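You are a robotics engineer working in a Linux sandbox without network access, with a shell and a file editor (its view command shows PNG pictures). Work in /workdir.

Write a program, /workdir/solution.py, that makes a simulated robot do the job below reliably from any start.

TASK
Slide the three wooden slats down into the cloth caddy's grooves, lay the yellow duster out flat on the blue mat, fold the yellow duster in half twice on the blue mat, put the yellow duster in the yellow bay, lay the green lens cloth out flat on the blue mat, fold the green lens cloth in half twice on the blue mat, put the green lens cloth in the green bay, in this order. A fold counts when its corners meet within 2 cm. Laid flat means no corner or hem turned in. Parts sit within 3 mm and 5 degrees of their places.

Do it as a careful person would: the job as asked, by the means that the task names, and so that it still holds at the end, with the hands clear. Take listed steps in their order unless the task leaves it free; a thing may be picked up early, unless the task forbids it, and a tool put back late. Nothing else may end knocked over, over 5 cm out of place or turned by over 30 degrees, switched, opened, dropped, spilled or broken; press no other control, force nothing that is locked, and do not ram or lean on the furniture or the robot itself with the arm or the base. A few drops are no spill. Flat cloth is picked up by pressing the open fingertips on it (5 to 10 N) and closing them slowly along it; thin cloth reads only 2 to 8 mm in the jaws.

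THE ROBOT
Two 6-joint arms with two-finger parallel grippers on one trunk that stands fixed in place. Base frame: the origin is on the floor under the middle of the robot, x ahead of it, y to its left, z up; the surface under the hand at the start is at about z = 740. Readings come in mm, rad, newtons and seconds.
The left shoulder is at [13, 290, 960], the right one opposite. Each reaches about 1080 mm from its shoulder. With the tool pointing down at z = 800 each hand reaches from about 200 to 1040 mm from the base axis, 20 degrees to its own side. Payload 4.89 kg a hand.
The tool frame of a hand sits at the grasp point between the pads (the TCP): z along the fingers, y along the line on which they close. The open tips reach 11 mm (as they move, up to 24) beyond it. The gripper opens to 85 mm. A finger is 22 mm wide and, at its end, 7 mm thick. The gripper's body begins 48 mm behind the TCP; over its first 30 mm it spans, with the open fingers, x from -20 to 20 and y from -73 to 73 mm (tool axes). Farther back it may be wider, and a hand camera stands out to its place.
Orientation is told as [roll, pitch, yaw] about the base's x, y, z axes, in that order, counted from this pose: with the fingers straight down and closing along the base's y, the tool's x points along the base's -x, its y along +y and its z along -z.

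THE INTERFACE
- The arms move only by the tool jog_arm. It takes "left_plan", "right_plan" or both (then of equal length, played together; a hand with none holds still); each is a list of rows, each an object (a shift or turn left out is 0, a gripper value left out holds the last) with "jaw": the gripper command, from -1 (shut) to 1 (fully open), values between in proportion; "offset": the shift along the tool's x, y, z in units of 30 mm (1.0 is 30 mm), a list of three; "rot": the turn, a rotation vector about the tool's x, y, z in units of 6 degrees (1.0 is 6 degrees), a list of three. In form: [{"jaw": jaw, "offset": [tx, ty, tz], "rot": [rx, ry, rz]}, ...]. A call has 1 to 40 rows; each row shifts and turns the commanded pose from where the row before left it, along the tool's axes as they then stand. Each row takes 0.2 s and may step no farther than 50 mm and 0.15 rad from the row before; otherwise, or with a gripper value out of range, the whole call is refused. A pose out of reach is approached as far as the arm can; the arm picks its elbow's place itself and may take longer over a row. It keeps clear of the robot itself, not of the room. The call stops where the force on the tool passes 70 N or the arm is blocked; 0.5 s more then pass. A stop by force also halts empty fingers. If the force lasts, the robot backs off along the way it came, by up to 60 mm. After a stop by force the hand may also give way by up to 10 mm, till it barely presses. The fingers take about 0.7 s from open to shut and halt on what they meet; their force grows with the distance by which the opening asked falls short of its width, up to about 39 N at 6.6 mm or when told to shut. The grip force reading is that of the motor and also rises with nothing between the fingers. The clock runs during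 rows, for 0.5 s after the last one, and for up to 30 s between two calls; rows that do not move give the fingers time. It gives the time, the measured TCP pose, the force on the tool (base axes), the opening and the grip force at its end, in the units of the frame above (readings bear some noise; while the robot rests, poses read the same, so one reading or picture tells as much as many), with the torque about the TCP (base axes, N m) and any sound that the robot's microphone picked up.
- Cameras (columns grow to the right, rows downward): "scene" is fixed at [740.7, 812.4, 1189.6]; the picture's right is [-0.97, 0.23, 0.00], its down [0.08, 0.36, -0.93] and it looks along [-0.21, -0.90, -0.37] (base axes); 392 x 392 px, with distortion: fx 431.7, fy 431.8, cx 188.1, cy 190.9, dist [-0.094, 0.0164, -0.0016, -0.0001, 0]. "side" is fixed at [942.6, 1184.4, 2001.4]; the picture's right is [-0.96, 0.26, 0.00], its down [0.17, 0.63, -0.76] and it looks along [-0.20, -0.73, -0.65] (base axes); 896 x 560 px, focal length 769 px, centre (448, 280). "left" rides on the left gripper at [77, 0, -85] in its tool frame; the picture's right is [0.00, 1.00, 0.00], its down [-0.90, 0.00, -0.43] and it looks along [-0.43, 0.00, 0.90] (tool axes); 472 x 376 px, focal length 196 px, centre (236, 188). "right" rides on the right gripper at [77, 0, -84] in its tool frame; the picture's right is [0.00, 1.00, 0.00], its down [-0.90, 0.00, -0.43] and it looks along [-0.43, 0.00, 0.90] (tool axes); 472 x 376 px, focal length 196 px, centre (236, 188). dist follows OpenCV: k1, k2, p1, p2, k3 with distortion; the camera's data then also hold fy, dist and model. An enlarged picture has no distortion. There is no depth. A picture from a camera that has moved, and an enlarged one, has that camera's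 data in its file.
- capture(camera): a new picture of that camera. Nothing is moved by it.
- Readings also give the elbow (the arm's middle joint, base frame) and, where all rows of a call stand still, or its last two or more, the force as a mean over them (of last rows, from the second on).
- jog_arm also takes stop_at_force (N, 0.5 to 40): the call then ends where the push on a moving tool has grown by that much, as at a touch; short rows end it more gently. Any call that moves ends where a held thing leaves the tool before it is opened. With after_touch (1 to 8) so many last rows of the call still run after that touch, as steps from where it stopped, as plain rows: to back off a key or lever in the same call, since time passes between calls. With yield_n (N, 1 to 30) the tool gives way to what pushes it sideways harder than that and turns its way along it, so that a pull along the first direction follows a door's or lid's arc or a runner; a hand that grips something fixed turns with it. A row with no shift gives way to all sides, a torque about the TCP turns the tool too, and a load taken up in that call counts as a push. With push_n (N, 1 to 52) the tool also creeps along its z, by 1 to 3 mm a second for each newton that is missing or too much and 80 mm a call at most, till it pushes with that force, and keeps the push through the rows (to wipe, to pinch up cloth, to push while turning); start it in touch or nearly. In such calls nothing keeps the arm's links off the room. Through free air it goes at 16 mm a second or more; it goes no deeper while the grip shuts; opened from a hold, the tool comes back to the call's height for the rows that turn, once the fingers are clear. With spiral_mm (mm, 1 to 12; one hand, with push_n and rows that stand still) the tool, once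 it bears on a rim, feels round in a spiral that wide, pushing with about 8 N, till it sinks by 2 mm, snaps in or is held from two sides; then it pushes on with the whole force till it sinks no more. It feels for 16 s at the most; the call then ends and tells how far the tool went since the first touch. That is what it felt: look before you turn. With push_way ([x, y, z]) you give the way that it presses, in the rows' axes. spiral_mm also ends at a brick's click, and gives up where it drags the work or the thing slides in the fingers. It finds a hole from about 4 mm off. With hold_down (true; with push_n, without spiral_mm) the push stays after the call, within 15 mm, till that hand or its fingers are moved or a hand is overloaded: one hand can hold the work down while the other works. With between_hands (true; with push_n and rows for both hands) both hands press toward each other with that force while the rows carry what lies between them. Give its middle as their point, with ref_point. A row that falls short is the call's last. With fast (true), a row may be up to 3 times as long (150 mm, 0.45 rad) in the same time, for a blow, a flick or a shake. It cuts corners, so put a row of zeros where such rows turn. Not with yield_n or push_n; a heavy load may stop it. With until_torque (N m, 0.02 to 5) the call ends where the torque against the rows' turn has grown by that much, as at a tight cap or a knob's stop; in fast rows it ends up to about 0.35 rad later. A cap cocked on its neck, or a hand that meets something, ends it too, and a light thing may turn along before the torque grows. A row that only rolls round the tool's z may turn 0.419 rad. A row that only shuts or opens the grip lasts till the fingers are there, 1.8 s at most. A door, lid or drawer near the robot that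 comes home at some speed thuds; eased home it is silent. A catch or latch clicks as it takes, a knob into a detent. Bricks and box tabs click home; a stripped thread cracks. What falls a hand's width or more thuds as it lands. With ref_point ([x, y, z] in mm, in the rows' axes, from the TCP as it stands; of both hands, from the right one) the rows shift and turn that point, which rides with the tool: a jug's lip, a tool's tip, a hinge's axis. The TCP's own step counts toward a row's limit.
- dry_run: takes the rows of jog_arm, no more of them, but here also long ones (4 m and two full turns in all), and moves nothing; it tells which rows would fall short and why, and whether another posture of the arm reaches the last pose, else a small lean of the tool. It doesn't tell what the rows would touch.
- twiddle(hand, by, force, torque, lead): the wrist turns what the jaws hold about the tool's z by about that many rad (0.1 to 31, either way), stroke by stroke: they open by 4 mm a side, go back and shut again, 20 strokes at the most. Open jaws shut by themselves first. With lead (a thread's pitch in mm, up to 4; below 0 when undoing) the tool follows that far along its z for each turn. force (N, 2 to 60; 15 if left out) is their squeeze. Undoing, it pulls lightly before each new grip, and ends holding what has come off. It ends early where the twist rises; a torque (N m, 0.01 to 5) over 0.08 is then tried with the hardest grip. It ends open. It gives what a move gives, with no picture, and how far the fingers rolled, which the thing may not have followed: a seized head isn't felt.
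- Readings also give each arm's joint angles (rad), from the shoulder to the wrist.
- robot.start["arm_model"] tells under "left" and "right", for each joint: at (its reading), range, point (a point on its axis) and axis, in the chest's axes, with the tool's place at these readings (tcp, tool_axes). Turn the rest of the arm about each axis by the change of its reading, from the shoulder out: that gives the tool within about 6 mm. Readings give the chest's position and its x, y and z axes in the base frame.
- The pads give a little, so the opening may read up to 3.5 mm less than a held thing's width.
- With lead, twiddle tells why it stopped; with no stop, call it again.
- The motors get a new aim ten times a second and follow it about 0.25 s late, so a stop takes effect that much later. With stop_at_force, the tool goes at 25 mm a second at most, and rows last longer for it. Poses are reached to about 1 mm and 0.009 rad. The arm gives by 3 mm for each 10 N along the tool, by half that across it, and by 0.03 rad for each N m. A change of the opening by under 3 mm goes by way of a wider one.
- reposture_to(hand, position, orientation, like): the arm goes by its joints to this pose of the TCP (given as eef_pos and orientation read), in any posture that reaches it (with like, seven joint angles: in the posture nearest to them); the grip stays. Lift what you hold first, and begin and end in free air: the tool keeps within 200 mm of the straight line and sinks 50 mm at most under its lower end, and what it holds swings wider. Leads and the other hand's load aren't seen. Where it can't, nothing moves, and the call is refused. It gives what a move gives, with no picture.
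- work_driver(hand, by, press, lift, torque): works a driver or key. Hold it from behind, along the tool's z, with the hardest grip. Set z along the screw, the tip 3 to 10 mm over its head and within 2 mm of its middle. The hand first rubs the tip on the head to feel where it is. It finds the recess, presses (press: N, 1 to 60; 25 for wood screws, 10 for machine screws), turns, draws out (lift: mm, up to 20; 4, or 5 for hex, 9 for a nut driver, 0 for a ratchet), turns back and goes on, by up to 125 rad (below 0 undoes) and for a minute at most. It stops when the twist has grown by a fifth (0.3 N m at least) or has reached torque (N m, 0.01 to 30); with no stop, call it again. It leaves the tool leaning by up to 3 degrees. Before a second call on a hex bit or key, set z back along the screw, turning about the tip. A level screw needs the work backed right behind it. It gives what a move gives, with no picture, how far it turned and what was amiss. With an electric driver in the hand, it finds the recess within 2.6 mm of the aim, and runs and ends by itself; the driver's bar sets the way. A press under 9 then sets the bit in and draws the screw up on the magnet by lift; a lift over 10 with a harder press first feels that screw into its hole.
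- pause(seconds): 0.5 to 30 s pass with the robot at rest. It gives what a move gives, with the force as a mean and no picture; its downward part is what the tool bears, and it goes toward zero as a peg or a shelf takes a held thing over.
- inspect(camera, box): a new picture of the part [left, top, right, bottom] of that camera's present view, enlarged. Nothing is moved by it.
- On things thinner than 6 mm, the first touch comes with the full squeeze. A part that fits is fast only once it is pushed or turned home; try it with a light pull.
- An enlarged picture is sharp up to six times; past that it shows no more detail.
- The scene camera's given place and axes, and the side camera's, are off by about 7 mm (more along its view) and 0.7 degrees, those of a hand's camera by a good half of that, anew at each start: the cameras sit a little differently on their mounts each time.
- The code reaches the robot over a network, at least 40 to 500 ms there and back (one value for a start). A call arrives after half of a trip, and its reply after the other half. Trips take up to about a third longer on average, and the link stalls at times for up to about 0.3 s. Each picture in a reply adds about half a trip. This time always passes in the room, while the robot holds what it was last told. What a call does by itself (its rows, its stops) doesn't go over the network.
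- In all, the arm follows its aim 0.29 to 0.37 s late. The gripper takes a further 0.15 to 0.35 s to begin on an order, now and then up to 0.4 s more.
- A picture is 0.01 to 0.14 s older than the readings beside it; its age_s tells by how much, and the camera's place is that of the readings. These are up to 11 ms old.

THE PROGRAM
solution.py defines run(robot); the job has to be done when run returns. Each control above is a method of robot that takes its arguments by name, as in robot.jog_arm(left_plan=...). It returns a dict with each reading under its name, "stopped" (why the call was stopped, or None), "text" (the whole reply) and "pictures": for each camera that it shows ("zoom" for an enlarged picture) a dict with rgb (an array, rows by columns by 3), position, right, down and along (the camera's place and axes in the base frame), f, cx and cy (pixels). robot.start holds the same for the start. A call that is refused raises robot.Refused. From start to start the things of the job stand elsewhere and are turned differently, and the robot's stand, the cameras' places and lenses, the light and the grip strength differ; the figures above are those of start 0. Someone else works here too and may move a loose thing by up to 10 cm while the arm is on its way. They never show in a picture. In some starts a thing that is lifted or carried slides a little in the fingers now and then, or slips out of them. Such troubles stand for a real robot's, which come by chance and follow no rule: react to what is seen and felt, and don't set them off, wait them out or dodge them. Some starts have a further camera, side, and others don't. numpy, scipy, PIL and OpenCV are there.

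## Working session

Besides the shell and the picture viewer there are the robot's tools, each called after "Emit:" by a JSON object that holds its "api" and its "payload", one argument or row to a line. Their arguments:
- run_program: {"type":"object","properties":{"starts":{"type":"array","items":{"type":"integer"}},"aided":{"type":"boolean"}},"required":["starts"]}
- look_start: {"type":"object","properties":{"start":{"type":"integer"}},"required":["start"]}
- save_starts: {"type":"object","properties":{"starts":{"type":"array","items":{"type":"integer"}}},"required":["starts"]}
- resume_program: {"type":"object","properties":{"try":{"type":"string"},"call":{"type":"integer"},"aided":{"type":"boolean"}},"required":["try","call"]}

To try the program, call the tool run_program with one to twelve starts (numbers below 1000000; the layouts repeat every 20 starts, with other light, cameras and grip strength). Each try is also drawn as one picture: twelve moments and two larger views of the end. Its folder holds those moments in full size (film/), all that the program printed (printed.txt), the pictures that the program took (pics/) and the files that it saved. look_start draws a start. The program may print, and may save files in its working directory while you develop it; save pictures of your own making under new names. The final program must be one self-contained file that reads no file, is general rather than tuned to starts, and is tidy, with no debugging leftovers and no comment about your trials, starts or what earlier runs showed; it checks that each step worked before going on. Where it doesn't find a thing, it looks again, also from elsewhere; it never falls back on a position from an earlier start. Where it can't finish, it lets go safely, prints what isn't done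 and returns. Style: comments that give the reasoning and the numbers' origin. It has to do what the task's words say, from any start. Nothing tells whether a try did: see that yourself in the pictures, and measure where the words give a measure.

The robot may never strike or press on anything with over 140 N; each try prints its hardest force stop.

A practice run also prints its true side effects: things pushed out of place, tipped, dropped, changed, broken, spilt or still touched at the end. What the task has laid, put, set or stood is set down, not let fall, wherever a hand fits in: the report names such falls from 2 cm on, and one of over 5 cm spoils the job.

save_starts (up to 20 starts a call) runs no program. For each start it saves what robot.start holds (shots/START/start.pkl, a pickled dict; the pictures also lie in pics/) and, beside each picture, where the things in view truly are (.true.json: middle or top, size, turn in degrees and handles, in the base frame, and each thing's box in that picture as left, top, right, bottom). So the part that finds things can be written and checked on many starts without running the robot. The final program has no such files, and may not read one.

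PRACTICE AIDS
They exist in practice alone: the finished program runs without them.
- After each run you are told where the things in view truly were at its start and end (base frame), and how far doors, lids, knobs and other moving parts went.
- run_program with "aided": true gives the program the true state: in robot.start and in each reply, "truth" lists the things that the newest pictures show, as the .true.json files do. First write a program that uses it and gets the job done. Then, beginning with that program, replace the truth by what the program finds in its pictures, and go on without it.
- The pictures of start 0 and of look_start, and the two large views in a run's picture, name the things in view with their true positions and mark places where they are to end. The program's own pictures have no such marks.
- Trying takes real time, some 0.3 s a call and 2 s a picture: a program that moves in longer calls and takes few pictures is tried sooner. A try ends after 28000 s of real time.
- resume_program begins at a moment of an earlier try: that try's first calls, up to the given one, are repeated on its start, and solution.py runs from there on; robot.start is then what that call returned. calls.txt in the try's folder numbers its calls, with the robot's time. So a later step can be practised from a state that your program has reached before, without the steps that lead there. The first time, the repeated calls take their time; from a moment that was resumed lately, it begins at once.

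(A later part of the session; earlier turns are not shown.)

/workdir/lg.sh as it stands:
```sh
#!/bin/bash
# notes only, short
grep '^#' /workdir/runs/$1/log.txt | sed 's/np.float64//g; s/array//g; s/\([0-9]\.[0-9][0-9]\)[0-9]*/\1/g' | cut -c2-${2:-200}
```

```bash
cd /workdir; cat src/i_cloth.py src/exp6.py src/z_trace.py
```

```text
# ---------------------------------------------------------------- laying a cloth out

CLOTH_SIDE = 275.0                  # both cloths, as measured on them


class ClothWork(ClothHands):
    def __init__(self, site, colour):
        super().__init__(site)
        self.colour = colour
        self.misses = []
        self.near = None
        self.spot = None

    def choose_spot(self, views):
        """The place on the mat with room for the cloth, as near the robot's middle as may be."""
        grid, site = WHOLE_TABLE, self.site
        points = grid.points(TABLE_Z)
        label = grid.classes(views, TABLE_Z)
        foreign = opened(~np.isin(label, (MAT, UNSEEN, self.colour)), 7)
        room = np.minimum.reduce([site.mat.room(points) + 25, site.caddy.distance(points) - 15,
                                  ndimage.distance_transform_edt(~(foreign & (site.mat.room(points) > 15))) * grid.cell])
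        score = np.minimum(room, 215) - 0.25 * np.linalg.norm(points[..., :2] - (570, 60), axis=-1)
        self.spot = grid.xy(np.unravel_index(np.argmax(score), grid.shape))
        note("spot", self.spot, grid.value(room, self.spot))

    def search(self):
        """Finds the cloth roughly, anywhere on the mat."""
        grid, site = WHOLE_TABLE, self.site
        points = grid.points(TABLE_Z)
        for height in (1120.0, 1200.0):
            views = site.survey(height)
            mask = (grid.classes(views, TABLE_Z + 8) == self.colour) & (site.mat.room(points) > -40)
            parts = grid.blobs(opened(mask & (site.caddy.distance(points) > 0), 5), 3000)
            if parts:
                self.near = grid.box(parts[0])[0]
                self.choose_spot(views)
                return
        raise Trouble("it isn't in sight")

    def look(self):
        arms, site = self.arms, self.site
        for height in (420, 420, 500, 420, 500):
            if self.near is None:
                self.search()
            for hand in sorted(HANDS, key=lambda h: norm(self.near - ARM_FOOT[h][:2])):
                pose = arms.view_pose(hand, at(self.near, TABLE_Z), height)
                if pose is not None:
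                    break
            else:
                raise Trouble("it lies out of reach")
            arms.travel({hand: pose}, still=1, aside=True)
            outline = find_outline(arms.look(hand, MIDDLE_BOX), self.colour, self.near, site.mat, site.caddy)
            self.near = None if outline is None else outline.middle
            if outline is not None and outline.whole:
                keep(outline)
                return outline
        raise Trouble("it isn't in sight")

    def corner_nips(self, corner, sense):
        """At a corner, for holding the edge that leaves it in that sense: closing along it, and square to it."""
        along, inward = corner.edges[sense], corner.edges[-sense]
        deep, shallow = PINCH_GAP + HEM_STRIP, HALF_FINGER + 2
        return (Nip(corner.tip + deep * along + shallow * inward, along, inward),
                Nip(corner.tip + shallow * along + deep * inward, inward))

    def hem_nip(self, outline, index):
        middle, along, _ = outline.line(index, 1, -12, 12)
        return Nip(middle + (PINCH_GAP + HEM_STRIP) * left_of(along), left_of(along))

    def risk(self, outline, nip):
        """A fingertip that lands on a fold takes more layers, or keeps the other tip off the cloth."""
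        inner, outer = nip.fingertips()
        off_cloth = outline.grid.value(outline.depth, inner) < 6
        return (12 * min(outline.unevenness(inner, 11), 8) + 200 * off_cloth
                + 70 * sum(norm(nip.xy - miss) < 15 for miss in self.misses))

    def choices(self, outline):
        """Where to take the cloth next, the most promising first, with the length that will hang.
        Under a held stretch of hem the cloth hangs flat, so a corner and the farthest bit of hem
        that can be followed from it bring out the whole edge below that corner."""
        found, side = [], CLOTH_SIDE

        def offer(score, nips, drop):
            found.append((score - sum(self.risk(outline, nip) for nip in nips), nips, drop))

        for corner in outline.corners:
            for sense in (1, -1):
                run = outline.smooth_run(corner, sense, side + 20)
                end = outline.point(corner.index + sense * int(run / STEP))
                for style, first in enumerate(self.corner_nips(corner, sense)):
                    for second in outline.corners:
                        if second is not corner and norm(second.tip - end) < 15 and run > 0.85 * side:
                            for other_style, nip in enumerate(self.corner_nips(second, -sense)):
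                                offer(400 - 60 * (corner.doubt + second.doubt) - 30 * (style + other_style), [first, nip], side)
                    for length in np.arange(min(run, side) - 16, 75, -15):
                        nip = self.hem_nip(outline, corner.index + sense * int(length / STEP))
                        if norm(nip.xy - first.xy) > 55:
                            offer(40 + min(length, 140) + 0.1 * length - 60 * corner.doubt, [first, nip], math.hypot(side, side - length) - 20)
                    offer(-10 - 60 * corner.doubt, [first], 1.41 * side - 25)
        # Hung up by any other point, the cloth ends in a corner.
        for index in range(0, len(outline.rim), 12):
            nip = self.hem_nip(outline, index)
            offer(-150 + 0.3 * norm(nip.xy - outline.middle), [nip], 1.3 * side)
        found.sort(key=lambda choice: -choice[0])
        return found

    def lay_path(self, nips, hold, drop):
        """Up till the cloth hangs free, round to the work place, and down, hem first, in a slope that is
        longer than the cloth, so that the mat draws it out."""
        two = len(nips) == 2
        square = self.squared(hold, nips)
        forward = -np.sign(sum(nip.inward for nip in nips.values()) @ way(hold.angle))
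        angles = (0.0, 0.35, -0.35, 0.7, -0.7) if two else hold.angle + np.radians([0, 45, -45, 90, -90, 135, -135, 180])
        for lean in (0.0, 0.15, 0.3):
            for angle in angles:
                ahead = forward * way(angle)
                first = square.but(middle=at(self.spot - ahead * (drop / 2 + 25), TABLE_Z + drop + 15), angle=angle,
                                   pitch=-lean * math.cos(angle), lean=square.lean if two else dict.fromkeys(nips, 0.0))
                last = first.but(middle=at(self.spot + ahead * (drop / 2 - 15), TABLE_Z + 6), pitch=0.0)
                up = hold.but(middle=at(hold.middle[:2] + 0.3 * (first.middle - hold.middle)[:2] * two, TABLE_Z + drop + 15))
                path = [hold.at_height(60), up, first, first.at_height(drop - 15), last]
                if self.possible(between([hold] + path, 2)):
                    return path
        return None

    def spread_once(self, outline):
        for score, nips, drop in self.choices(outline)[:40]:
            for nips, hold in itertools.islice(self.holds_for(nips), 5):
                path = self.lay_path(nips, hold, drop)
                if path is not None:
                    break
            else:
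                continue
            note("choice", round(score), round(drop), hold.angle, hold.twist, hold.lean, path[2].angle, path[2].pitch)
            keep(outline, [p for n in nips.values() for p in n.fingertips()])
            break
        else:
            raise Trouble("no part of it can be reached")
        self.hover(nips, hold)
        self.pinch()
        self.go(path[:1], speed=100)
        if not self.holding():
            self.misses += [nip.xy for h, nip in nips.items() if self.arms.opening(h) <= HELD]
            self.go([hold.at_height(8)], speed=100)
            return self.let_go()
        self.misses = []
        self.go(path[1:3], speed=200)
        if len(nips) == 2 and self.holding():
            self.stretch(CLOTH_SIDE + 20)
            path = [step.but(span=self.hold.span) for step in path]
        note("hung", [self.arms.opening(h) for h in nips])
        snap(self)
        self.go(path[3:], speed=130)
        self.near = self.spot
        self.smooth_out()

    def is_flat(self, outline):
        tips = np.array([c.tip for c in outline.corners if c.doubt < 3])
        sides = np.linalg.norm(tips - np.roll(tips, 1, axis=0), axis=1) if len(tips) else []
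        note("outline", outline.area, np.round(sides), [round(c.doubt, 1) for c in outline.corners])
        return len(tips) == 4 and min(sides) > CLOTH_SIDE - 12 and outline.area > 0.95 * CLOTH_SIDE ** 2

    def lay_flat(self):
        for _ in range(8):
            outline = self.look()
            if self.is_flat(outline):
                return outline
            self.spread_once(outline)
        raise Trouble("it couldn't be laid flat")
import os
def snap(work):
    pass
def fold_test(w,o,V):
    arms=w.arms
    cs=[c for c in o.corners if c.doubt<3]
    # edge from cs[i] to cs[i+1]; fold away from the robot or toward it
    for i in sorted(range(4),key=lambda i:-(cs[i].edges[-1]+cs[(i+1)%4].edges[1])[0]*V.get('dir',1)):
        a,b,c,d=[cs[(i+k)%4] for k in range(4)]; break
    u=unit(b.tip-a.tip); f=left_of(u); gap=V.get('gap',32); strip=V.get('strip',5)
    nips=[]
    for tip,al in ((a.tip,u),(b.tip,-u)):
        st=V['style']
        if st=='X': nips.append(Nip(tip+13*al+(gap+strip)*f,f,f,gap))
        if st=='Y': nips.append(Nip(tip+(gap+strip)*al+12*f,al,f,gap))
        if st=='Z': cl=unit(al-f); nips.append(Nip(tip+24*unit(al+f)+cl*gap/2,cl,f,gap))
        if st=='T': cl=unit(al+f); nips.append(Nip(tip+(gap+strip+3)*cl,cl,f,gap))
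    inset=(nips[0].xy-a.tip)@f
    target=(c.tip+d.tip)/2-f*V.get('back',inset)
    for nips2,hold in itertools.islice(w.holds_for(nips),12):
        sg=np.sign(f@way(hold.angle)); P=V.get('pitch',0)*sg
        m0=hold.middle[:2]; L=norm(target-m0)
        path=[hold.but(middle=at(m0+(target-m0)*s,TABLE_Z+z),pitch=P*k,span=hold.span-2) for s,z,k in ((0.1,30,0.1),(0.35,85,0.5),(0.65,85,0.9),(0.9,30,1),(1,V.get('h',5),1))]
        if w.possible(between([hold]+path,2)): break
    else: note('NOFOLD'); return
    keep(o,[p for n in nips for p in n.fingertips()])
    w.hover(nips2,hold); w.pinch()
    w.go(path,speed=90)
    note('carried',[arms.opening(h) for h in HANDS])
    robot=arms.robot
    box=[150,170,330,350]
    shot(arms,'left','held',(136,120,336,280))
    rel=V['rel']; F=at(f,0)
    if rel in('sweep','sweepwide'):
        arms.play({h:[arms.aim[h]]*3 for h in HANDS},push_n=3)
        arms.move({h:arms.aim[h].raised(V.get('sh',2.0)) for h in HANDS},speed=20)
        g=8 if rel=='sweep' else 30
        for h in HANDS: w.outer[h]*=-1
        if rel=='sweepwide': arms.play(w.jaw_rows({h:[g/3,2*g/3,g,g] for h in HANDS}),{h:[g/3,2*g/3,g,g] for h in HANDS})
        else: arms.jaws({h:g for h in HANDS})
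        D={h:F if V['style']!='T' else at(unit(f+SIDE[h]*left_of(way(hold.angle))),0) for h in HANDS}
        arms.move({h:arms.aim[h].moved(D[h]*50) for h in HANDS},speed=40)
    elif rel=='loose':
        arms.jaws({h:6 for h in HANDS})
        arms.move({h:arms.aim[h].moved(F*55-UP*(V['h']-5)) for h in HANDS},speed=40)
    elif rel=='axis':
        g=[8,16,22,22]
        if V['style']=='X': arms.jaws({h:12 for h in HANDS})
        else: arms.play(w.jaw_rows({h:g for h in HANDS}),{h:g for h in HANDS})
        arms.move({h:arms.aim[h].moved(F*50+UP*5) for h in HANDS},speed=50)
    shot(arms,'left','rel',(136,120,336,280))
    arms.move({h:arms.aim[h].raised(90) for h in HANDS},speed=120)
    w.near=(target+m0)/2+f*70
    o=w.look(); keep(o,[c.tip,d.tip])
VARS={0:dict(style='X',rel='sweep'),2:dict(style='X',rel='sweepwide'),
 7:dict(style='X',rel='axis',gap=28,strip=-6,pitch=0.8),8:dict(style='Y',rel='axis',pitch=1.2,back=12),
 9:dict(style='Z',rel='axis',pitch=1.0,back=14),13:dict(style='X',rel='loose',h=12),
 15:dict(style='T',rel='sweep'),16:dict(style='Y',rel='axis',pitch=0.8,h=15,back=14),
 3:dict(style='X',rel='sweep',gap=26,strip=-2),6:dict(style='Z',rel='axis',pitch=0.6,back=14,h=12)}
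@guarded
def run(robot):
    V=VARS[int(os.getcwd().split('start')[-1])%20]
    arms=Arms(robot); site=Site(arms)
    site.locate()
    SlatWork(site).run()
    save_state(site,'slats'); note('SLATS DONE',V)
    for colour in (YELLOW,GREEN):
        w=ClothWork(site,colour)
        try: o=w.lay_flat(); note('FLAT'); fold_test(w,o,V)
        except Trouble as e: note('TROUBLE',e)
        if colour==GREEN: break
        o=w.look()
        for nips,hold in w.holds_for([Nip(o.middle,(1,0),gap=60)]):
            if 'left' in hold.twist: break
        w.hover(nips,hold); w.pinch()
        bay=site.caddy.bay(YELLOW)
        arms.travel({'right':arms.rest_poses('right')[-1]})
        w.go([hold.at_height(240),hold.at_height(240).but(middle=at(bay,980)),hold.but(middle=at(bay,810))],speed=200); w.let_go()


np.set_printoptions(precision=1, suppress=True, linewidth=200)
import time as _time, pickle as _pickle
_LOG = open('log.txt', 'w', buffering=1)
_T0 = _time.time()
_RIG = [None]
def trace(rig, plans, options):
    _RIG[0] = rig
    r = rig.reading
    s = '   t=%.1f w=%.0f ' % (r['time_s'], _time.time() - _T0)
    for n in sorted(plans):
        h = n[:-5]
        s += '%s n%d p%s e%s F%s o%.1f | ' % (h[0], len(plans[n]), np.array(r[h + '_eef_pos']), rig.measured(h).p - rig.aim[h].p, rig.force(h), r[h + '_opening'])
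    extra = [l[:260] for l in r['text'].split('\n') if not (l.startswith(('left_', 'right_', 'time_s', 'chest', 'stops so')) or 'joints allow' in l)]
    print(s, options or '', ' / '.join(extra), file=_LOG)
def note(*a):
    print('#t=%.0f' % (_RIG[0].reading['time_s'] if _RIG[0] else 0), *a, file=_LOG)
def truth(r, name):
    return [t for t in r.get('truth', []) if t['name'] == name]
def save_state(site, name):
    a = site.arms
    _pickle.dump(dict(mount=a.mount, balance=a.balance, mat=vars(site.mat), caddy=(site.caddy.middle, site.caddy.angle), gap=a.gap, t=a.reading['time_s']), open(name + '.pkl', 'wb'))
def load_state(robot, path):
    d = _pickle.load(open(path, 'rb'))
    arms = Arms(robot); site = Site(arms)
    arms.mount, arms.balance, arms.gap = d['mount'], d['balance'], d['gap']
    site.mat = arms.mat = Mat.__new__(Mat); vars(site.mat).update(d['mat'])
    site.caddy = Caddy(*d['caddy'])
    return site
_KEPT = [0, None]
def keep(o, extra=()):
    if _KEPT[1] is not o: _KEPT[0] += 1
    _KEPT[1] = o
    G = Grid.around(o.middle, 200, 1.0)
    rgb, _ = o.view.sample(o.view.project(G.points(741.5)))
    im = np.ascontiguousarray(np.clip(rgb * 1.15, 0, 255).astype(np.uint8)[..., ::-1])
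    P = lambda xy: tuple(int(round(v)) for v in G.index(xy)[::-1])
    for c in o.corners:
        cv2.circle(im, P(c.tip), 4, (0, 0, 255), 1)
        cv2.putText(im, '%.1f' % c.doubt, tuple(np.array(P(c.tip)) + [-10, -8]), cv2.FONT_HERSHEY_SIMPLEX, 0.5, (255, 255, 255), 1, cv2.LINE_AA)
    for p in extra: cv2.circle(im, P(p), 6, (255, 0, 255), 2)
    cv2.putText(im, 't=%.0f (%.0f,%.0f)' % (_RIG[0].reading['time_s'], *o.middle), (3, 395), cv2.FONT_HERSHEY_SIMPLEX, 0.5, (255, 255, 255), 1, cv2.LINE_AA)
    cv2.imwrite('o%02d.png' % _KEPT[0], im)
def snap(work):
    pass
TIPBOX = (171, 160, 301, 264)
def shot(arms, hand, name, box=TIPBOX):
    p = arms.robot.inspect(camera=hand, box=list(box))['pictures']['zoom']['rgb']
    _KEPT[0] += 1
    cv2.imwrite('o%02d_%s.png' % (_KEPT[0], name), np.clip(p[..., ::-1] * 1.3, 0, 255).astype(np.uint8))
def guarded(f):
    def run(robot):
        import traceback
        try: f(robot)
        except Exception as e:
            note('EXC', traceback.format_exc()); print('EXC', repr(e)[:150])
    return run
```

```bash
cd /workdir; for s in 0 2 3 6 7; do echo "== $s"; ./lg.sh 013_start$s 120 | sed -n '/SLATS DONE/,$p' | grep -v "^t=[0-9]* pinched" | cut -c1-110; done
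```

```text
== 0
t=126 SLATS DONE {'style': 'X', 'rel': 'sweep'}
t=133 spot [592. 130.] 215.5
t=137 outline 26160.0 [213. 167.  93. 101.] [0.8, 0.6, 0.7, 2.1]
t=137 choice 145 275 0.04 {'right': -0.76, 'left': 0.81} {'right': 0.17, 'left': -0.17} 0.0 -0.0
t=160 stretched 194 2.1 True
t=161 hung [5.2, 3.7]
t=175 outline 43348.0 [278. 227. 183. 141.] [1.6, 0.4, 0.8, 1.2]
t=175 choice 146 291 -1.23 {'left': -0.05, 'right': 0.00} {'left': 0.17, 'right': 0.17} 0.0 -0.0
t=196 stretched 121 3.4 True
t=197 hung [1.7, 2.2]
t=216 outline 50808.0 [327. 146. 255.] [2.4, 2.6, 0.4]
t=216 choice 162 271 1.57 {'left': 0.03, 'right': -0.02} {'left': 0.0, 'right': 0.17} 0.35 -0.0
t=237 stretched 173 2.9 True
t=238 hung [1.3, 1.8]
t=254 outline 54191.0 [323. 278. 205.] [0.6, 2.5, 2.2]
t=254 choice 145 283 0.43 {'right': -0.02, 'left': -0.13} {'right': 0.17, 'left': 0.17} 0.0 -0.0
t=275 stretched 171 2.2 True
t=276 hung [1.1, 1.7]
t=291 outline 54763.0 [329. 281. 205.] [2.8, 0.8, 1.3]
t=291 choice 124 269 0.07 {'right': 0.08, 'left': 0.04} {'right': 0.0, 'left': 0.0} 0.0 -0.0
t=318 outline 52734.0 [201. 201.] [0.7, 0.9]
t=318 choice 132 275 0.16 {'right': -0.07, 'left': 0.20} {'right': 0.0, 'left': 0.17} 0.0 -0.0
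t=338 stretched 183 1.3 True
t=339 hung [2.5, 2.6]
t=354 outline 50784.0 [329. 329.] [0.6, 0.5]
t=354 choice 152 272 -1.38 {'left': 1.44, 'right': -0.13} {'left': 0.0, 'right': 0.3} 0.0 -0.0
t=374 stretched 140 2.3 True
t=375 hung [2.1, 2.0]
t=390 outline 64099.0 [339. 269. 249.] [0.9, 1.3, 2.5]
t=390 choice 235 275 -0.09 {'right': 1.53, 'left': 1.81} {'right': 0.0, 'left': 0.0} -0.35 -0.0
t=412 stretched 199 2.8 True
t=413 hung [2.8, 2.8]
t=424 TROUBLE it couldn't be laid flat
t=461 spot [592. 130.] 215.5
t=465 outline 20292.0 [0.] [4.1, 0.9]
t=465 choice -120 363 -0.35 {'right': -2.22e-16} {'right': -0.3} -1.13 -0.0
t=483 hung [2.4]
t=499 outline 28529.0 [0.] [1.3]
t=499 choice 98 275 0.17 {'right': -0.29, 'left': -0.06} {'right': 0.0, 'left': 0.0} 0.0 -0.0
t=523 stretched 295 0.4 False
t=524 hung [3.0, 3.9]
t=542 outline 31876.0 [0.] [3.8, 1.8, 3.0]
t=542 choice -132 358 -0.07 {'left': -2.22e-16} {'left': 0.0} -0.07 -0.0
t=560 hung [2.8]
t=578 outline 34472.0 [57. 57.] [0.5, 2.7, 3.9]
t=578 choice 137 283 -0.89 {'left': -1.27, 'right': 0.14} {'left': 0.0, 'right': 0.17} -0.7 -0.0
t=598 stretched 112 2.4 True
t=599 hung [2.6, 2.3]
t=620 outline 56860.0 [238. 361. 259.] [1.9, 1.0, 0.4]
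t=620 choice 289 275 0.95 {'left': -1.52, 'right': 4.64} {'left': 0.0, 'right': 0.0} 0.35 -0.0
t=642 stretched 210 2.9 True
t=643 hung [2.0, 2.8]
t=659 outline 73773.0 [274. 266. 271. 264.] [0.4, 1.0, 0.9, 0.8]
t=659 FLAT
t=675 carried [1.8, 2.2]
== 2
t=144 SLATS DONE {'style': 'X', 'rel': 'sweepwide'}
t=151 spot [571. 145.] 215.65
t=155 outline 25223.0 [214. 126. 133.  34.  80.] [0.8, 1.7, 0.4, 2.3, 2.0]
t=155 choice 119 275 -0.13 {'right': -0.68, 'left': -0.55} {'right': 0.0, 'left': 0.0} 0.0 -0.0
t=182 stretched 207 2.2 True
t=184 hung [2.7, 2.2]
t=198 outline 47816.0 [331. 212. 273.] [1.8, 0.3, 1.3]
t=198 choice 280 275 0.37 {'right': 1.47, 'left': 1.66} {'right': 0.0, 'left': 0.0} 0.0 -0.0
t=222 stretched 228 2.1 True
t=223 hung [2.4, 3.1]
t=240 outline 68750.0 [355. 266. 267.] [1.0, 0.7, 1.2]
t=240 choice 285 275 0.00 {'right': 1.21, 'left': 1.34} {'right': 0.0, 'left': 0.0} 0.0 -0.0
t=262 stretched 217 2.0 True
t=263 hung [1.8, 3.0]
t=279 outline 72942.0 [250. 385. 272.] [0.6, 0.6, 1.0]
t=279 choice 290 275 -0.01 {'right': -1.46, 'left': 1.63} {'right': 0.0, 'left': 0.0} 0.0 -0.0
t=298 stretched 185 2.8 True
t=299 hung [2.9, 2.8]
t=313 outline 72751.0 [385. 385.] [0.7, 0.9]
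t=313 choice 149 261 1.73 {'left': 1.35, 'right': -0.21} {'left': 0.0, 'right': 0.17} -0.7 -0.0
t=337 stretched 183 4.0 True
t=338 hung [1.9, 2.4]
t=357 outline 73190.0 [384. 384.] [0.5, 0.5]
t=357 choice 159 255 -0.76 {'right': -0.03, 'left': 0.38} {'right': 0.0, 'left': 0.0} 0.0 -0.0
t=377 stretched 240 1.9 True
t=378 hung [2.3, 2.5]
t=393 outline 65630.0 [349. 237. 265.] [1.3, 0.7, 1.8]
t=393 choice 262 275 1.46 {'right': -1.54, 'left': -1.43} {'right': 0.17, 'left': 0.0} 0.35 -0.0
t=414 stretched 171 2.7 True
t=415 hung [2.3, 2.2]
t=431 outline 66008.0 [219. 219.] [2.1, 0.4]
t=431 choice 167 258 -1.01 {'left': 1.41, 'right': 0.12} {'left': 0.0, 'right': 0.0} 0.0 -0.0
t=450 stretched 186 2.8 True
t=452 hung [2.0, 2.6]
t=462 TROUBLE it couldn't be laid flat
t=497 spot [571. 145.] 215.65
t=502 outline 20407.0 [0.] [3.7, 0.9]
t=502 choice -125 363 -0.34 {'right': 0.0} {'right': -0.17} -1.12 -0.0
t=521 hung [2.4]
t=538 outline 32148.0 [359. 359.] [0.4, 2.0]
t=538 choice 85 302 1.31 {'right': 0.12, 'left': -0.08} {'right': 0.17, 'left': 0.3} -0.7 -0.0
t=562 stretched 90 1.8 True
t=563 hung [2.5, 1.9]
t=585 outline 51234.0 [270. 238. 372.] [1.0, 0.9, 2.1]
t=585 choice 259 275 -0.84 {'right': 1.53, 'left': 1.39} {'right': 0.0, 'left': 0.0} 0.0 -0.0
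t=606 stretched 187 2.1 True
t=607 hung [2.1, 3.1]
t=624 outline 70204.0 [276. 243. 255. 237.] [0.7, 2.3, 1.5, 2.1]
t=624 choice 206 275 -0.02 {'right': -1.46, 'left': 1.24} {'right': 0.0, 'left': 0.0} 0.0 -0.0
t=644 stretched 231 3.0 True
t=645 hung [2.1, 1.2]
t=659 outline 65351.0 [279. 266. 269. 213.] [0.6, 0.7, 1.0, 1.2]
t=659 choice 289 275 -1.50 {'right': 1.49, 'left': 1.40} {'right': 0.0, 'left': 0.17} 0.0 -0.0
t=680 stretched 213 2.1 True
t=681 hung [2.8, 2.7]
t=698 outline 73512.0 [388. 273. 266.] [0.7, 1.1, 0.7]
t=698 choice 276 275 -0.03 {'right': -1.48, 'left': 1.74} {'right': 0.0, 'left': 0.0} 0.0 -0.0
t=717 stretched 199 2.2 True
t=718 hung [2.4, 2.3]
t=732 outline 72451.0 [380. 267. 264.] [0.7, 0.8, 0.9]
t=732 choice 292 275 -0.01 {'right': 1.55, 'left': 1.70} {'right': 0.0, 'left': 0.0} 0.0 -0.0
t=754 stretched 205 2.3 True
t=755 hung [2.0, 2.7]
t=771 outline 73047.0 [381. 267. 270.] [0.5, 0.6, 0.9]
t=771 choice 316 275 0.01 {'right': -1.49, 'left': 1.65} {'right': 0.0, 'left': 0.0} 0.0 -0.0
t=791 stretched 204 2.6 True
t=792 hung [2.7, 2.9]
t=803 TROUBLE it couldn't be laid flat
== 3
t=201 SLATS DONE {'style': 'X', 'rel': 'sweep', 'gap': 26, 'strip': -2}
t=210 spot [571. 106.] 216.31
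t=214 outline 26132.0 [211. 166.  92.  33.  81.] [0.9, 0.5, 0.6, 2.5, 2.2]
t=214 choice 124 275 0.31 {'right': 0.45, 'left': 0.55} {'right': 0.0, 'left': 0.0} 0.0 -0.0
t=241 stretched 216 1.7 True
t=242 hung [2.3, 2.3]
t=258 outline 64066.0 [345. 272. 277.] [0.7, 0.6, 2.1]
t=258 choice 316 275 -0.26 {'right': 1.52, 'left': 1.53} {'right': 0.0, 'left': 0.0} 0.0 -0.0
t=281 stretched 202 2.8 True
t=282 hung [2.4, 2.4]
t=300 outline 72081.0 [380. 256. 271.] [0.4, 1.6, 0.6]
t=300 choice 248 275 0.01 {'right': 1.37, 'left': 1.62} {'right': 0.0, 'left': 0.0} -0.35 -0.0
t=323 stretched 199 2.4 True
t=325 hung [2.3, 2.6]
t=343 outline 73617.0 [382. 271. 269.] [0.3, 0.6, 0.6]
t=343 choice 330 275 1.25 {'left': -1.54, 'right': -1.51} {'left': 0.0, 'right': 0.0} 0.35 -0.14
t=366 stretched 219 2.6 True
t=367 hung [1.4, 1.9]
t=385 outline 72498.0 [266. 253. 383.] [1.9, 0.6, 0.5]
t=385 choice 158 261 0.34 {'left': 0.05, 'right': 0.08} {'left': 0.0, 'right': 0.0} 0.0 -0.0
t=407 stretched 206 3.2 True
t=408 hung [2.1, 2.0]
t=424 outline 73658.0 [264. 262. 380.] [1.8, 0.6, 1.1]
t=424 choice 208 275 -0.04 {'right': -1.12, 'left': 1.49} {'right': 0.0, 'left': 0.0} 0.0 -0.0
t=445 stretched 200 2.1 True
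t=446 hung [2.2, 1.9]
t=462 outline 73080.0 [265. 265. 381.] [0.6, 0.7, 0.5]
t=462 choice 320 275 -0.01 {'right': -1.44, 'left': 1.65} {'right': 0.0, 'left': 0.0} 0.0 -0.0
t=483 stretched 203 3.3 True
t=484 hung [2.3, 2.8]
t=499 outline 73711.0 [268. 261. 385.] [1.3, 0.4, 0.7]
t=499 choice 163 261 1.37 {'right': -1.37, 'left': 0.12} {'right': 0.0, 'left': 0.0} 0.0 -0.0
t=521 stretched 182 2.0 True
t=522 hung [2.1, 1.9]
t=534 TROUBLE it couldn't be laid flat
t=573 spot [571. 106.] 216.31
t=578 outline 20165.0 [0.] [3.6, 1.1]
t=578 choice -104 363 -0.33 {'right': -1.48} {'right': 0.0} -1.12 -0.0
t=601 outline 20367.0 [0.] [3.8, 0.8]
t=601 choice -113 363 -0.24 {'right': 3.14} {'right': 0.0} 2.89 0.0
t=628 outline 20037.0 [ 79. 213. 156.] [2.7, 3.3, 2.1, 0.9]
t=628 choice -162 358 -0.42 {'right': 0.0} {'right': 0.0} -1.21 -0.0
t=649 hung [2.2]
t=666 outline 32887.0 [116. 116.] [0.7, 1.6]
t=666 choice 83 282 -0.08 {'right': 0.16, 'left': 0.07} {'right': 0.0, 'left': 0.17} 0.0 -0.0
t=687 stretched 144 2.5 True
t=689 hung [2.0, 2.0]
t=708 outline 50704.0 [185. 240. 250. 228.] [1.0, 1.0, 0.6, 0.6]
t=708 choice 253 275 -1.60 {'right': -1.50, 'left': 1.50} {'right': -0.17, 'left': 0.17} 0.0 -0.0
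t=732 stretched 184 2.2 True
t=733 hung [1.9, 2.2]
t=748 outline 65233.0 [253. 270. 232. 270.] [0.7, 0.5, 2.4, 0.8]
t=748 choice 304 275 -1.63 {'right': 1.43, 'left': 1.47} {'right': 0.0, 'left': 0.17} 0.0 -0.0
t=772 stretched 202 3.5 True
t=773 hung [1.9, 2.0]
t=791 outline 64499.0 [280. 249. 244. 239.] [1.6, 0.9, 2.5, 0.7]
t=791 choice 241 275 -0.02 {'right': 1.45, 'left': 1.49} {'right': 0.0, 'left': 0.0} 0.0 -0.0
t=815 stretched 225 3.1 True
t=816 hung [1.3, 1.5]
t=834 outline 61399.0 [273. 221. 267. 231.] [1.3, 0.9, 1.4, 1.3]
t=834 choice 244 275 -0.00 {'right': 1.46, 'left': 1.69} {'right': 0.0, 'left': 0.0} 0.0 -0.0
t=856 stretched 197 4.8 True
t=858 hung [2.0, 2.1]
t=870 TROUBLE it couldn't be laid flat
== 6
t=150 SLATS DONE {'style': 'Z', 'rel': 'axis', 'pitch': 0.6, 'back': 14, 'h': 12}
t=158 spot [547. 130.] 215.49
t=162 outline 26006.0 [212. 167.  94.  32.  81.] [0.8, 0.5, 0.8, 2.6, 2.1]
t=162 choice 150 275 0.04 {'right': -0.76, 'left': 0.81} {'right': 0.17, 'left': -0.17} 0.0 -0.0
t=187 stretched 215 2.5 True
t=188 hung [1.3, 2.9]
t=203 outline 69954.0 [271. 271.] [0.5, 0.5]
t=203 choice 328 275 -0.11 {'right': 1.52, 'left': 1.52} {'right': 0.0, 'left': 0.0} 0.0 -0.0
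t=225 stretched 216 2.4 True
t=227 hung [2.0, 2.1]
t=244 outline 71332.0 [373. 260. 262.] [1.4, 2.7, 0.8]
t=244 choice 156 275 -0.04 {'left': 1.66, 'right': -1.44} {'left': 0.0, 'right': 0.0} 0.0 -0.0
t=264 stretched 200 2.5 True
t=265 hung [2.2, 2.7]
t=280 outline 73495.0 [271. 271.] [0.5, 1.0]
t=280 choice 293 275 0.04 {'right': 1.50, 'left': 1.68} {'right': 0.0, 'left': 0.0} 0.0 -0.0
t=308 outline 69702.0 [268. 268.] [1.6, 0.8]
t=308 choice 126 258 1.53 {'right': -1.42, 'left': -0.06} {'right': 0.0, 'left': 0.17} 0.0 -0.0
t=330 stretched 194 2.1 True
t=331 hung [2.4, 2.1]
t=346 outline 72170.0 [270. 267. 374.] [0.6, 1.5, 1.8]
t=346 choice 154 258 -0.04 {'right': -0.04, 'left': -0.04} {'right': 0.0, 'left': 0.0} 0.0 -0.0
t=366 stretched 227 3.3 True
t=367 hung [1.7, 1.4]
t=382 outline 69512.0 [256. 258. 378.] [2.2, 1.0, 1.0]
t=382 choice 126 268 1.53 {'left': 1.54, 'right': 0.12} {'left': 0.0, 'right': 0.0} 0.0 -0.0
t=415 outline 66937.0 [263. 264. 364.] [2.0, 1.2, 0.4]
t=415 choice 229 275 0.07 {'right': -1.51, 'left': 1.50} {'right': 0.0, 'left': 0.0} 0.0 -0.0
t=435 stretched 203 2.5 True
t=436 hung [2.4, 2.1]
t=448 TROUBLE it couldn't be laid flat
t=485 spot [547. 130.] 215.49
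t=489 outline 20133.0 [0.] [3.7, 0.9]
t=489 choice -158 358 -0.55 {'right': 0.0} {'right': 0.0} -0.55 -0.0
t=511 hung [3.3]
t=530 outline 24224.0 [108. 108.] [0.3, 2.2, 3.1]
t=530 choice -39 363 -2.91 {'left': -1.53} {'left': 0.0} -2.91 0.0
t=547 hung [2.1]
t=562 outline 31817.0 [358. 358.] [0.3, 2.0]
t=562 choice 90 305 0.94 {'left': 0.03, 'right': 0.06} {'left': 0.17, 'right': 0.3} 0.0 -0.0
t=585 stretched 91 2.4 True
t=586 hung [2.3, 2.1]
t=606 outline 49004.0 [269. 269.] [0.7, 0.5]
t=606 choice 319 275 1.53 {'left': -1.46, 'right': 4.68} {'left': 0.0, 'right': 0.0} 0.35 -0.0
t=629 stretched 198 2.9 True
t=630 hung [2.3, 2.2]
t=647 outline 73415.0 [272. 264. 266. 272.] [0.7, 1.4, 0.7, 0.5]
t=647 FLAT
t=647 NOFOLD
== 7
t=116 SLATS DONE {'style': 'X', 'rel': 'axis', 'gap': 28, 'strip': -6, 'pitch': 0.8}
t=122 spot [568. 124.] 214.77
t=126 outline 26264.0 [212. 167.  93.  33.  80.] [0.8, 0.5, 1.0, 2.4, 2.2]
t=126 choice 139 275 0.04 {'right': -0.78, 'left': 0.80} {'right': 0.17, 'left': -0.17} 0.0 -0.0
t=147 stretched 196 2.0 True
t=148 hung [4.1, 3.5]
t=161 outline 63493.0 [219. 345. 270.] [1.6, 0.3, 1.3]
t=161 choice 162 270 -0.13 {'left': -0.00, 'right': 0.02} {'left': 0.0, 'right': 0.0} 0.0 -0.0
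t=178 stretched 172 3.8 True
t=179 hung [2.2, 1.3]
t=196 outline 65974.0 [257. 257.] [4.1, 1.2, 2.3]
t=196 choice 110 272 -0.09 {'left': 0.14, 'right': -0.08} {'left': 0.0, 'right': 0.17} 0.0 -0.0
t=213 stretched 159 2.0 True
t=214 hung [2.0, 2.8]
t=231 outline 62072.0 [209. 334. 249.] [1.5, 2.7, 1.3]
t=231 choice 135 275 1.67 {'right': -1.50, 'left': 1.53} {'right': 0.0, 'left': -0.17} 0.0 -0.0
t=251 stretched 198 2.1 True
t=252 hung [2.1, 1.9]
t=266 outline 70052.0 [362. 362.] [2.9, 3.2, 0.7]
t=266 choice 146 269 1.41 {'left': -1.36, 'right': 0.20} {'left': 0.0, 'right': 0.0} 0.35 -0.0
t=286 stretched 156 2.1 True
t=287 hung [2.0, 2.5]
t=302 outline 68160.0 [268. 370. 270.] [1.1, 0.9, 0.4]
t=302 choice 307 275 -1.12 {'left': 1.42, 'right': -1.50} {'left': 0.0, 'right': 0.0} 0.0 -0.0
t=319 stretched 200 2.2 True
t=320 hung [1.9, 2.3]
t=333 outline 69491.0 [270. 269. 378.] [0.7, 0.8, 0.3]
t=333 choice 326 275 -0.03 {'right': -1.40, 'left': 1.65} {'right': 0.0, 'left': 0.0} 0.0 -0.0
t=351 stretched 208 2.3 True
t=352 hung [2.5, 1.4]
t=365 outline 68781.0 [267. 271. 371.] [0.4, 1.3, 1.0]
t=365 choice 299 275 0.02 {'right': -1.48, 'left': 1.60} {'right': 0.0, 'left': 0.0} 0.0 -0.0
t=382 stretched 204 2.8 True
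t=383 hung [2.4, 2.0]
t=393 TROUBLE it couldn't be laid flat
t=424 spot [568. 124.] 214.77
t=428 outline 20321.0 [0.] [4.0, 0.9]
t=428 choice -119 363 -0.33 {'right': 0.0} {'right': -0.17} -1.11 -0.0
t=445 hung [1.7]
t=460 outline 32336.0 [259. 164. 358.] [1.3, 0.7, 2.6]
t=460 choice 98 275 -0.01 {'right': -1.29, 'left': 0.17} {'right': 0.0, 'left': 0.0} 0.0 -0.0
t=477 stretched 136 1.2 True
t=478 hung [1.9, 4.4]
t=495 outline 34738.0 [218. 218. 205.] [0.5, 1.4, 0.9, 3.9]
t=495 choice 113 290 -0.17 {'right': -1.08, 'left': 0.22} {'right': 0.0, 'left': 0.3} -0.35 -0.0
t=512 stretched 92 2.3 True
t=513 hung [2.3, 1.8]
t=530 outline 46389.0 [248. 261. 167. 148.] [0.4, 0.3, 1.3, 0.9]
t=530 choice 313 275 1.20 {'left': -1.52, 'right': -1.54} {'left': 0.0, 'right': 0.0} 0.35 -0.14
t=550 stretched 213 2.6 True
t=551 hung [1.9, 2.6]
t=566 outline 73305.0 [270. 272. 270. 262.] [0.8, 0.6, 0.6, 1.0]
t=566 choice 308 275 0.38 {'right': 4.63, 'left': -1.45} {'right': 0.0, 'left': 0.0} 0.35 -0.0
t=586 stretched 216 2.7 True
t=587 hung [2.2, 2.5]
t=602 outline 73026.0 [273. 268. 266. 268.] [1.0, 1.3, 0.5, 0.6]
t=602 FLAT
t=602 NOFOLD
```

```bash
cd /workdir; ls runs/013_start0; ls runs/013_start0/film; cat mont.py
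```

```text
calls.txt
film
film.png
log.txt
o01.png
o02.png
o03.png
o04.png
o05.png
o06.png
o07.png
o08.png
o09.png
o10.png
o11.png
o12.png
o13.png
o14.png
o15.png
o16_held.png
o17_rel.png
o18.png
pics
printed.txt
slats.pkl
solution.py
00_0s.png
01_27s.png
02_65s.png
03_91s.png
04_116s.png
05_166s.png
06_208s.png
07_296s.png
08_373s.png
09_469s.png
10_652s.png
11_689s.png
import sys, cv2, numpy as np
def mont(files, out, cols=4, w=480, labels=None):
    ims=[]
    for i,f in enumerate(files):
        im=cv2.imread(f) if isinstance(f,str) else f
        s=w/im.shape[1]
        im=cv2.resize(im,(w,int(im.shape[0]*s)),interpolation=cv2.INTER_AREA if s<1 else cv2.INTER_CUBIC)
        lab=labels[i] if labels else (f[-40:] if isinstance(f,str) else str(i))
        cv2.putText(im,lab,(3,13),cv2.FONT_HERSHEY_SIMPLEX,0.45,(255,255,255),1,cv2.LINE_AA)
        ims.append(im)
    h=max(i.shape[0] for i in ims)
    rows=(len(ims)+cols-1)//cols
    M=np.zeros((rows*h,cols*w,3),np.uint8)
    for i,im in enumerate(ims):
        M[(i//cols)*h:(i//cols)*h+im.shape[0],(i%cols)*w:(i%cols+1)*w]=im
    cv2.imwrite(out,M)
if __name__=='__main__':
    mont(sys.argv[4:],sys.argv[1],int(sys.argv[2]),int(sys.argv[3]))
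```

```bash
cd /workdir; python3 mont.py v/m.png 5 330 runs/013_start3/o0[1-9].png runs/013_start2/o0[3-8].png; python3 mont.py v/m2.png 4 400 runs/013_start0/o1[5-8]*.png
```

```text
(no output)
```

View /workdir/v/m.png

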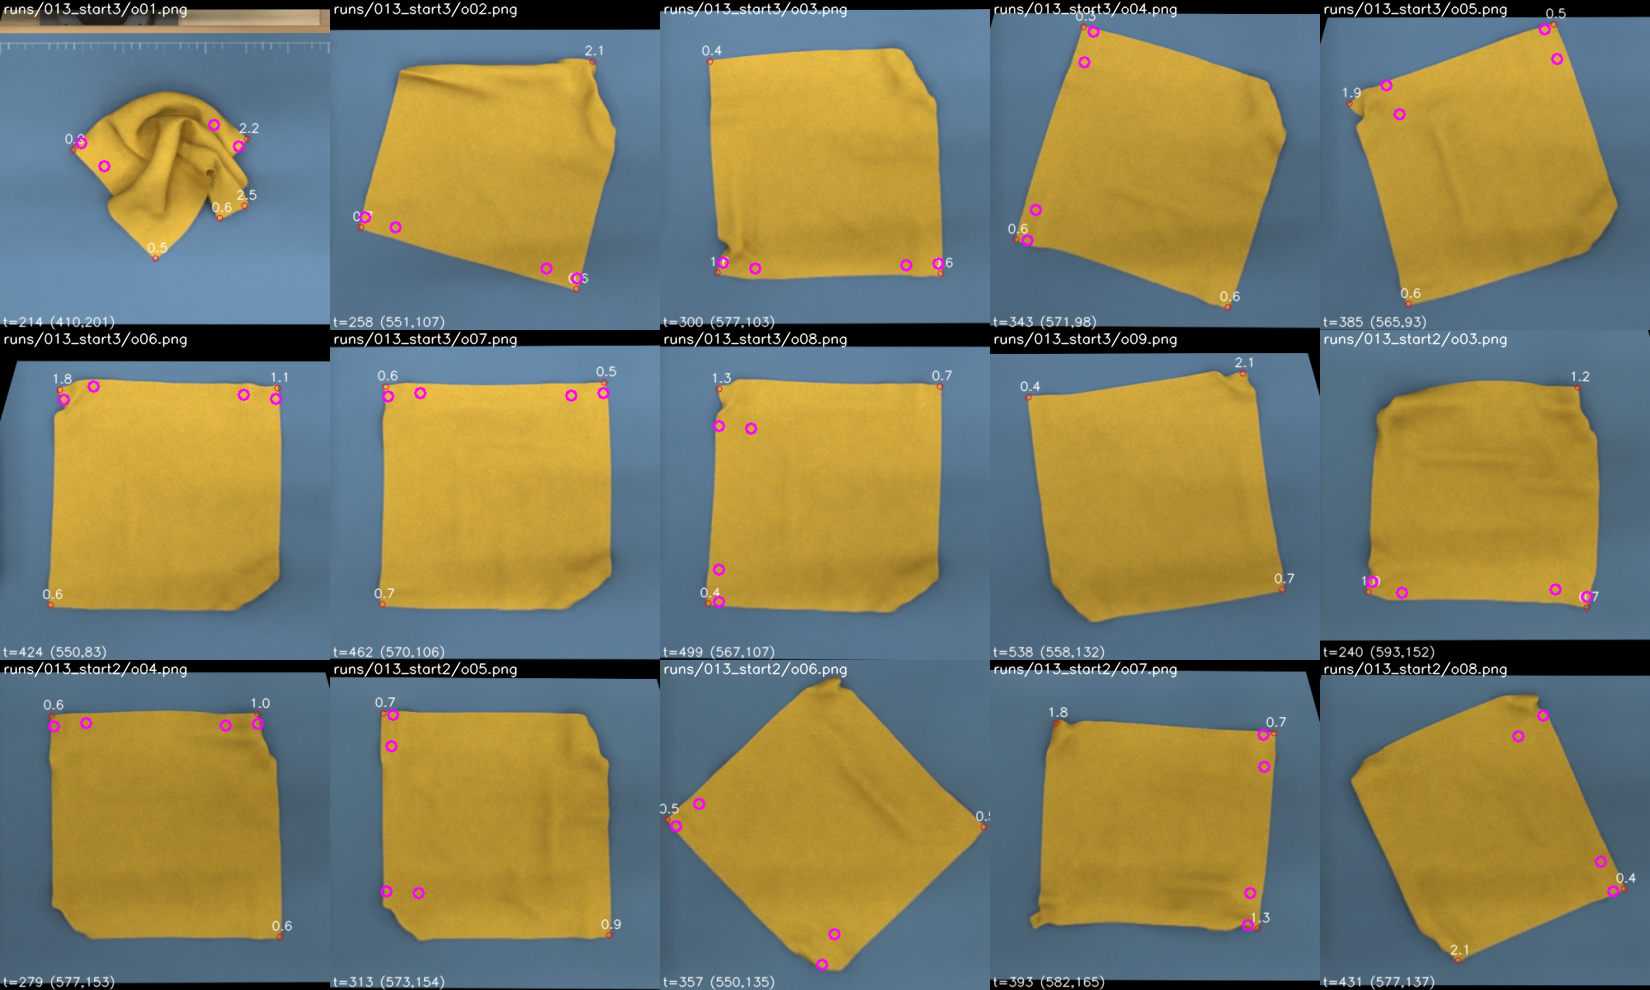

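View /workdir/v/m2.png

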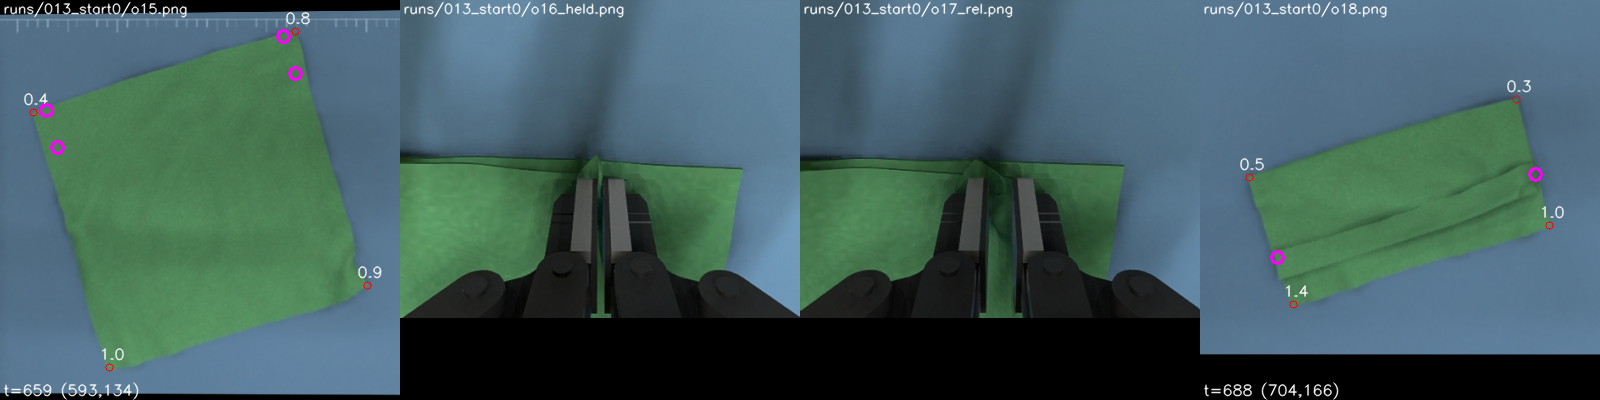

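```bash
cd /workdir; for s in 9 13 16; do echo "== $s"; ./lg.sh 013_start$s 120 | sed -n '/SLATS DONE/,$p' | grep  "outline\|FLAT\|FOLD\|TROUBLE\|carried" | cut -c1-80; ls runs/013_start$s/o*_*.png; done; grep -o "t=[0-9.]* w=[0-9]*" runs/013_start3/log.txt | awk 'NR%25==0'
```

```text
== 9
t=141 outline 26314.0 [212. 169.  92. 100.] [0.8, 0.6, 1.0, 2.2]
t=184 outline 65363.0 [256. 198. 272. 273.] [2.9, 0.5, 0.6, 1.3]
t=221 outline 72458.0 [244. 260. 269. 277.] [0.4, 0.6, 0.5, 1.3]
t=259 outline 73702.0 [244. 272. 268. 276.] [0.4, 0.6, 0.7, 1.6]
t=293 outline 74464.0 [272. 263. 382.] [0.5, 0.4, 0.5]
t=325 outline 73650.0 [265. 267. 380.] [0.7, 0.6, 0.9]
t=362 outline 74068.0 [379. 268. 264.] [0.9, 1.0, 1.3]
t=397 outline 73707.0 [384. 268. 264.] [0.4, 1.0, 1.1]
t=428 TROUBLE it couldn't be laid flat
t=467 outline 20332.0 [0.] [4.1, 0.9]
t=501 outline 32044.0 [0.] [0.7, 4.0]
t=544 outline 29789.0 [329. 329.] [0.5, 2.3]
t=575 outline 31386.0 [258.  26. 258.] [1.7, 2.1, 1.8, 3.7]
t=612 outline 45402.0 [230. 316. 200.] [2.9, 5.9, 1.4, 0.6]
t=647 outline 72460.0 [269. 272. 261. 262.] [0.9, 0.6, 0.8, 0.9]
t=684 outline 26395.0 [348. 348.] [0.8, 1.6]
t=717 outline 22515.0 [0.] [1.0, 4.2, 5.4]
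t=742 TROUBLE it couldn't be laid flat
== 13
t=143 outline 26125.0 [213. 163.  89. 101.] [1.1, 0.6, 1.0, 1.9]
t=179 outline 42454.0 [219. 223. 181. 139.  64.] [2.1, 0.5, 0.9, 1.4, 2.2]
t=218 outline 54811.0 [328. 328.] [1.7, 3.1, 0.3]
t=254 outline 72473.0 [249. 264. 262. 270.] [1.0, 2.3, 0.7, 1.7]
t=289 outline 22334.0 [33. 33.] [2.3, 1.6]
t=334 outline 41951.0 [322. 322.] [2.0, 1.8]
t=368 outline 69860.0 [237. 357. 268.] [2.0, 0.4, 1.3]
t=404 outline 72414.0 [381. 270. 268.] [0.7, 0.6, 1.6]
t=434 TROUBLE it couldn't be laid flat
t=472 outline 20309.0 [0.] [4.3, 1.0]
t=505 outline 33236.0 [120.  85.  75.] [1.7, 0.3, 1.8]
t=538 outline 38134.0 [354.  63. 177.  80. 210.] [2.1, 0.3, 1.4, 0.7, 2.9]
t=571 outline 45873.0 [258. 266. 256.] [0.3, 0.9, 0.5]
t=611 outline 71863.0 [270. 264. 266. 244.] [0.7, 2.2, 2.3, 0.7]
t=643 outline 73763.0 [267. 270. 275. 267.] [0.5, 2.0, 0.9, 0.8]
t=643 FLAT
t=659 carried [2.6, 2.4]
runs/013_start13/o16_held.png
runs/013_start13/o17_rel.png
== 16
t=131 outline 26572.0 [213. 170.  89. 102.] [1.1, 0.6, 0.5, 2.1]
t=167 outline 65002.0 [345. 224. 273.] [1.2, 0.5, 0.3]
t=203 outline 72699.0 [382. 261. 271.] [0.6, 1.1, 0.6]
t=240 outline 72277.0 [378. 265. 270.] [0.9, 0.8, 0.5]
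t=278 outline 71391.0 [372. 250. 263.] [1.5, 1.0, 1.8]
t=313 outline 72683.0 [385. 267. 265.] [0.7, 0.8, 1.6]
t=350 outline 72378.0 [384. 264. 268.] [0.7, 0.5, 0.8]
t=382 outline 73957.0 [389. 273. 269.] [0.9, 0.6, 0.7]
t=412 TROUBLE it couldn't be laid flat
t=450 outline 20318.0 [0.] [4.1, 0.9]
t=482 outline 28422.0 [326.  21. 316.] [2.9, 2.5, 2.8]
t=510 outline 26224.0 [56. 56.] [2.9, 2.2]
t=541 outline 31176.0 [0.] [0.7]
t=578 outline 30294.0 [] [3.2, 3.4]
t=612 outline 47496.0 [290. 290.] [3.9, 2.4, 2.9]
t=652 outline 41037.0 [310. 122. 232.] [2.3, 2.5, 1.9]
t=685 outline 69446.0 [362. 263. 271.] [1.3, 0.9, 0.7]
t=704 TROUBLE it couldn't be laid flat
t=96.1 w=123
t=179.2 w=243
t=251.7 w=443
t=331.4 w=650
t=412.7 w=949
t=484.0 w=1129
t=562.7 w=1332
t=638.3 w=1568
t=718.4 w=1885
t=800.5 w=2095ls: cannot access 'runs/013_start9/o*_*.png': No such file or directory
ls: cannot access 'runs/013_start16/o*_*.png': No such file or directory
```

```bash
cd /workdir; python3 mont.py v/m.png 5 330 runs/013_start9/o0[2-8].png runs/013_start9/o1[56].png runs/013_start16/o0[2-7].png; python3 mont.py v/m2.png 4 400 runs/013_start13/o1[5-8]*.png runs/013_start13/o0[4-7].png
```

```text
(no output)
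```

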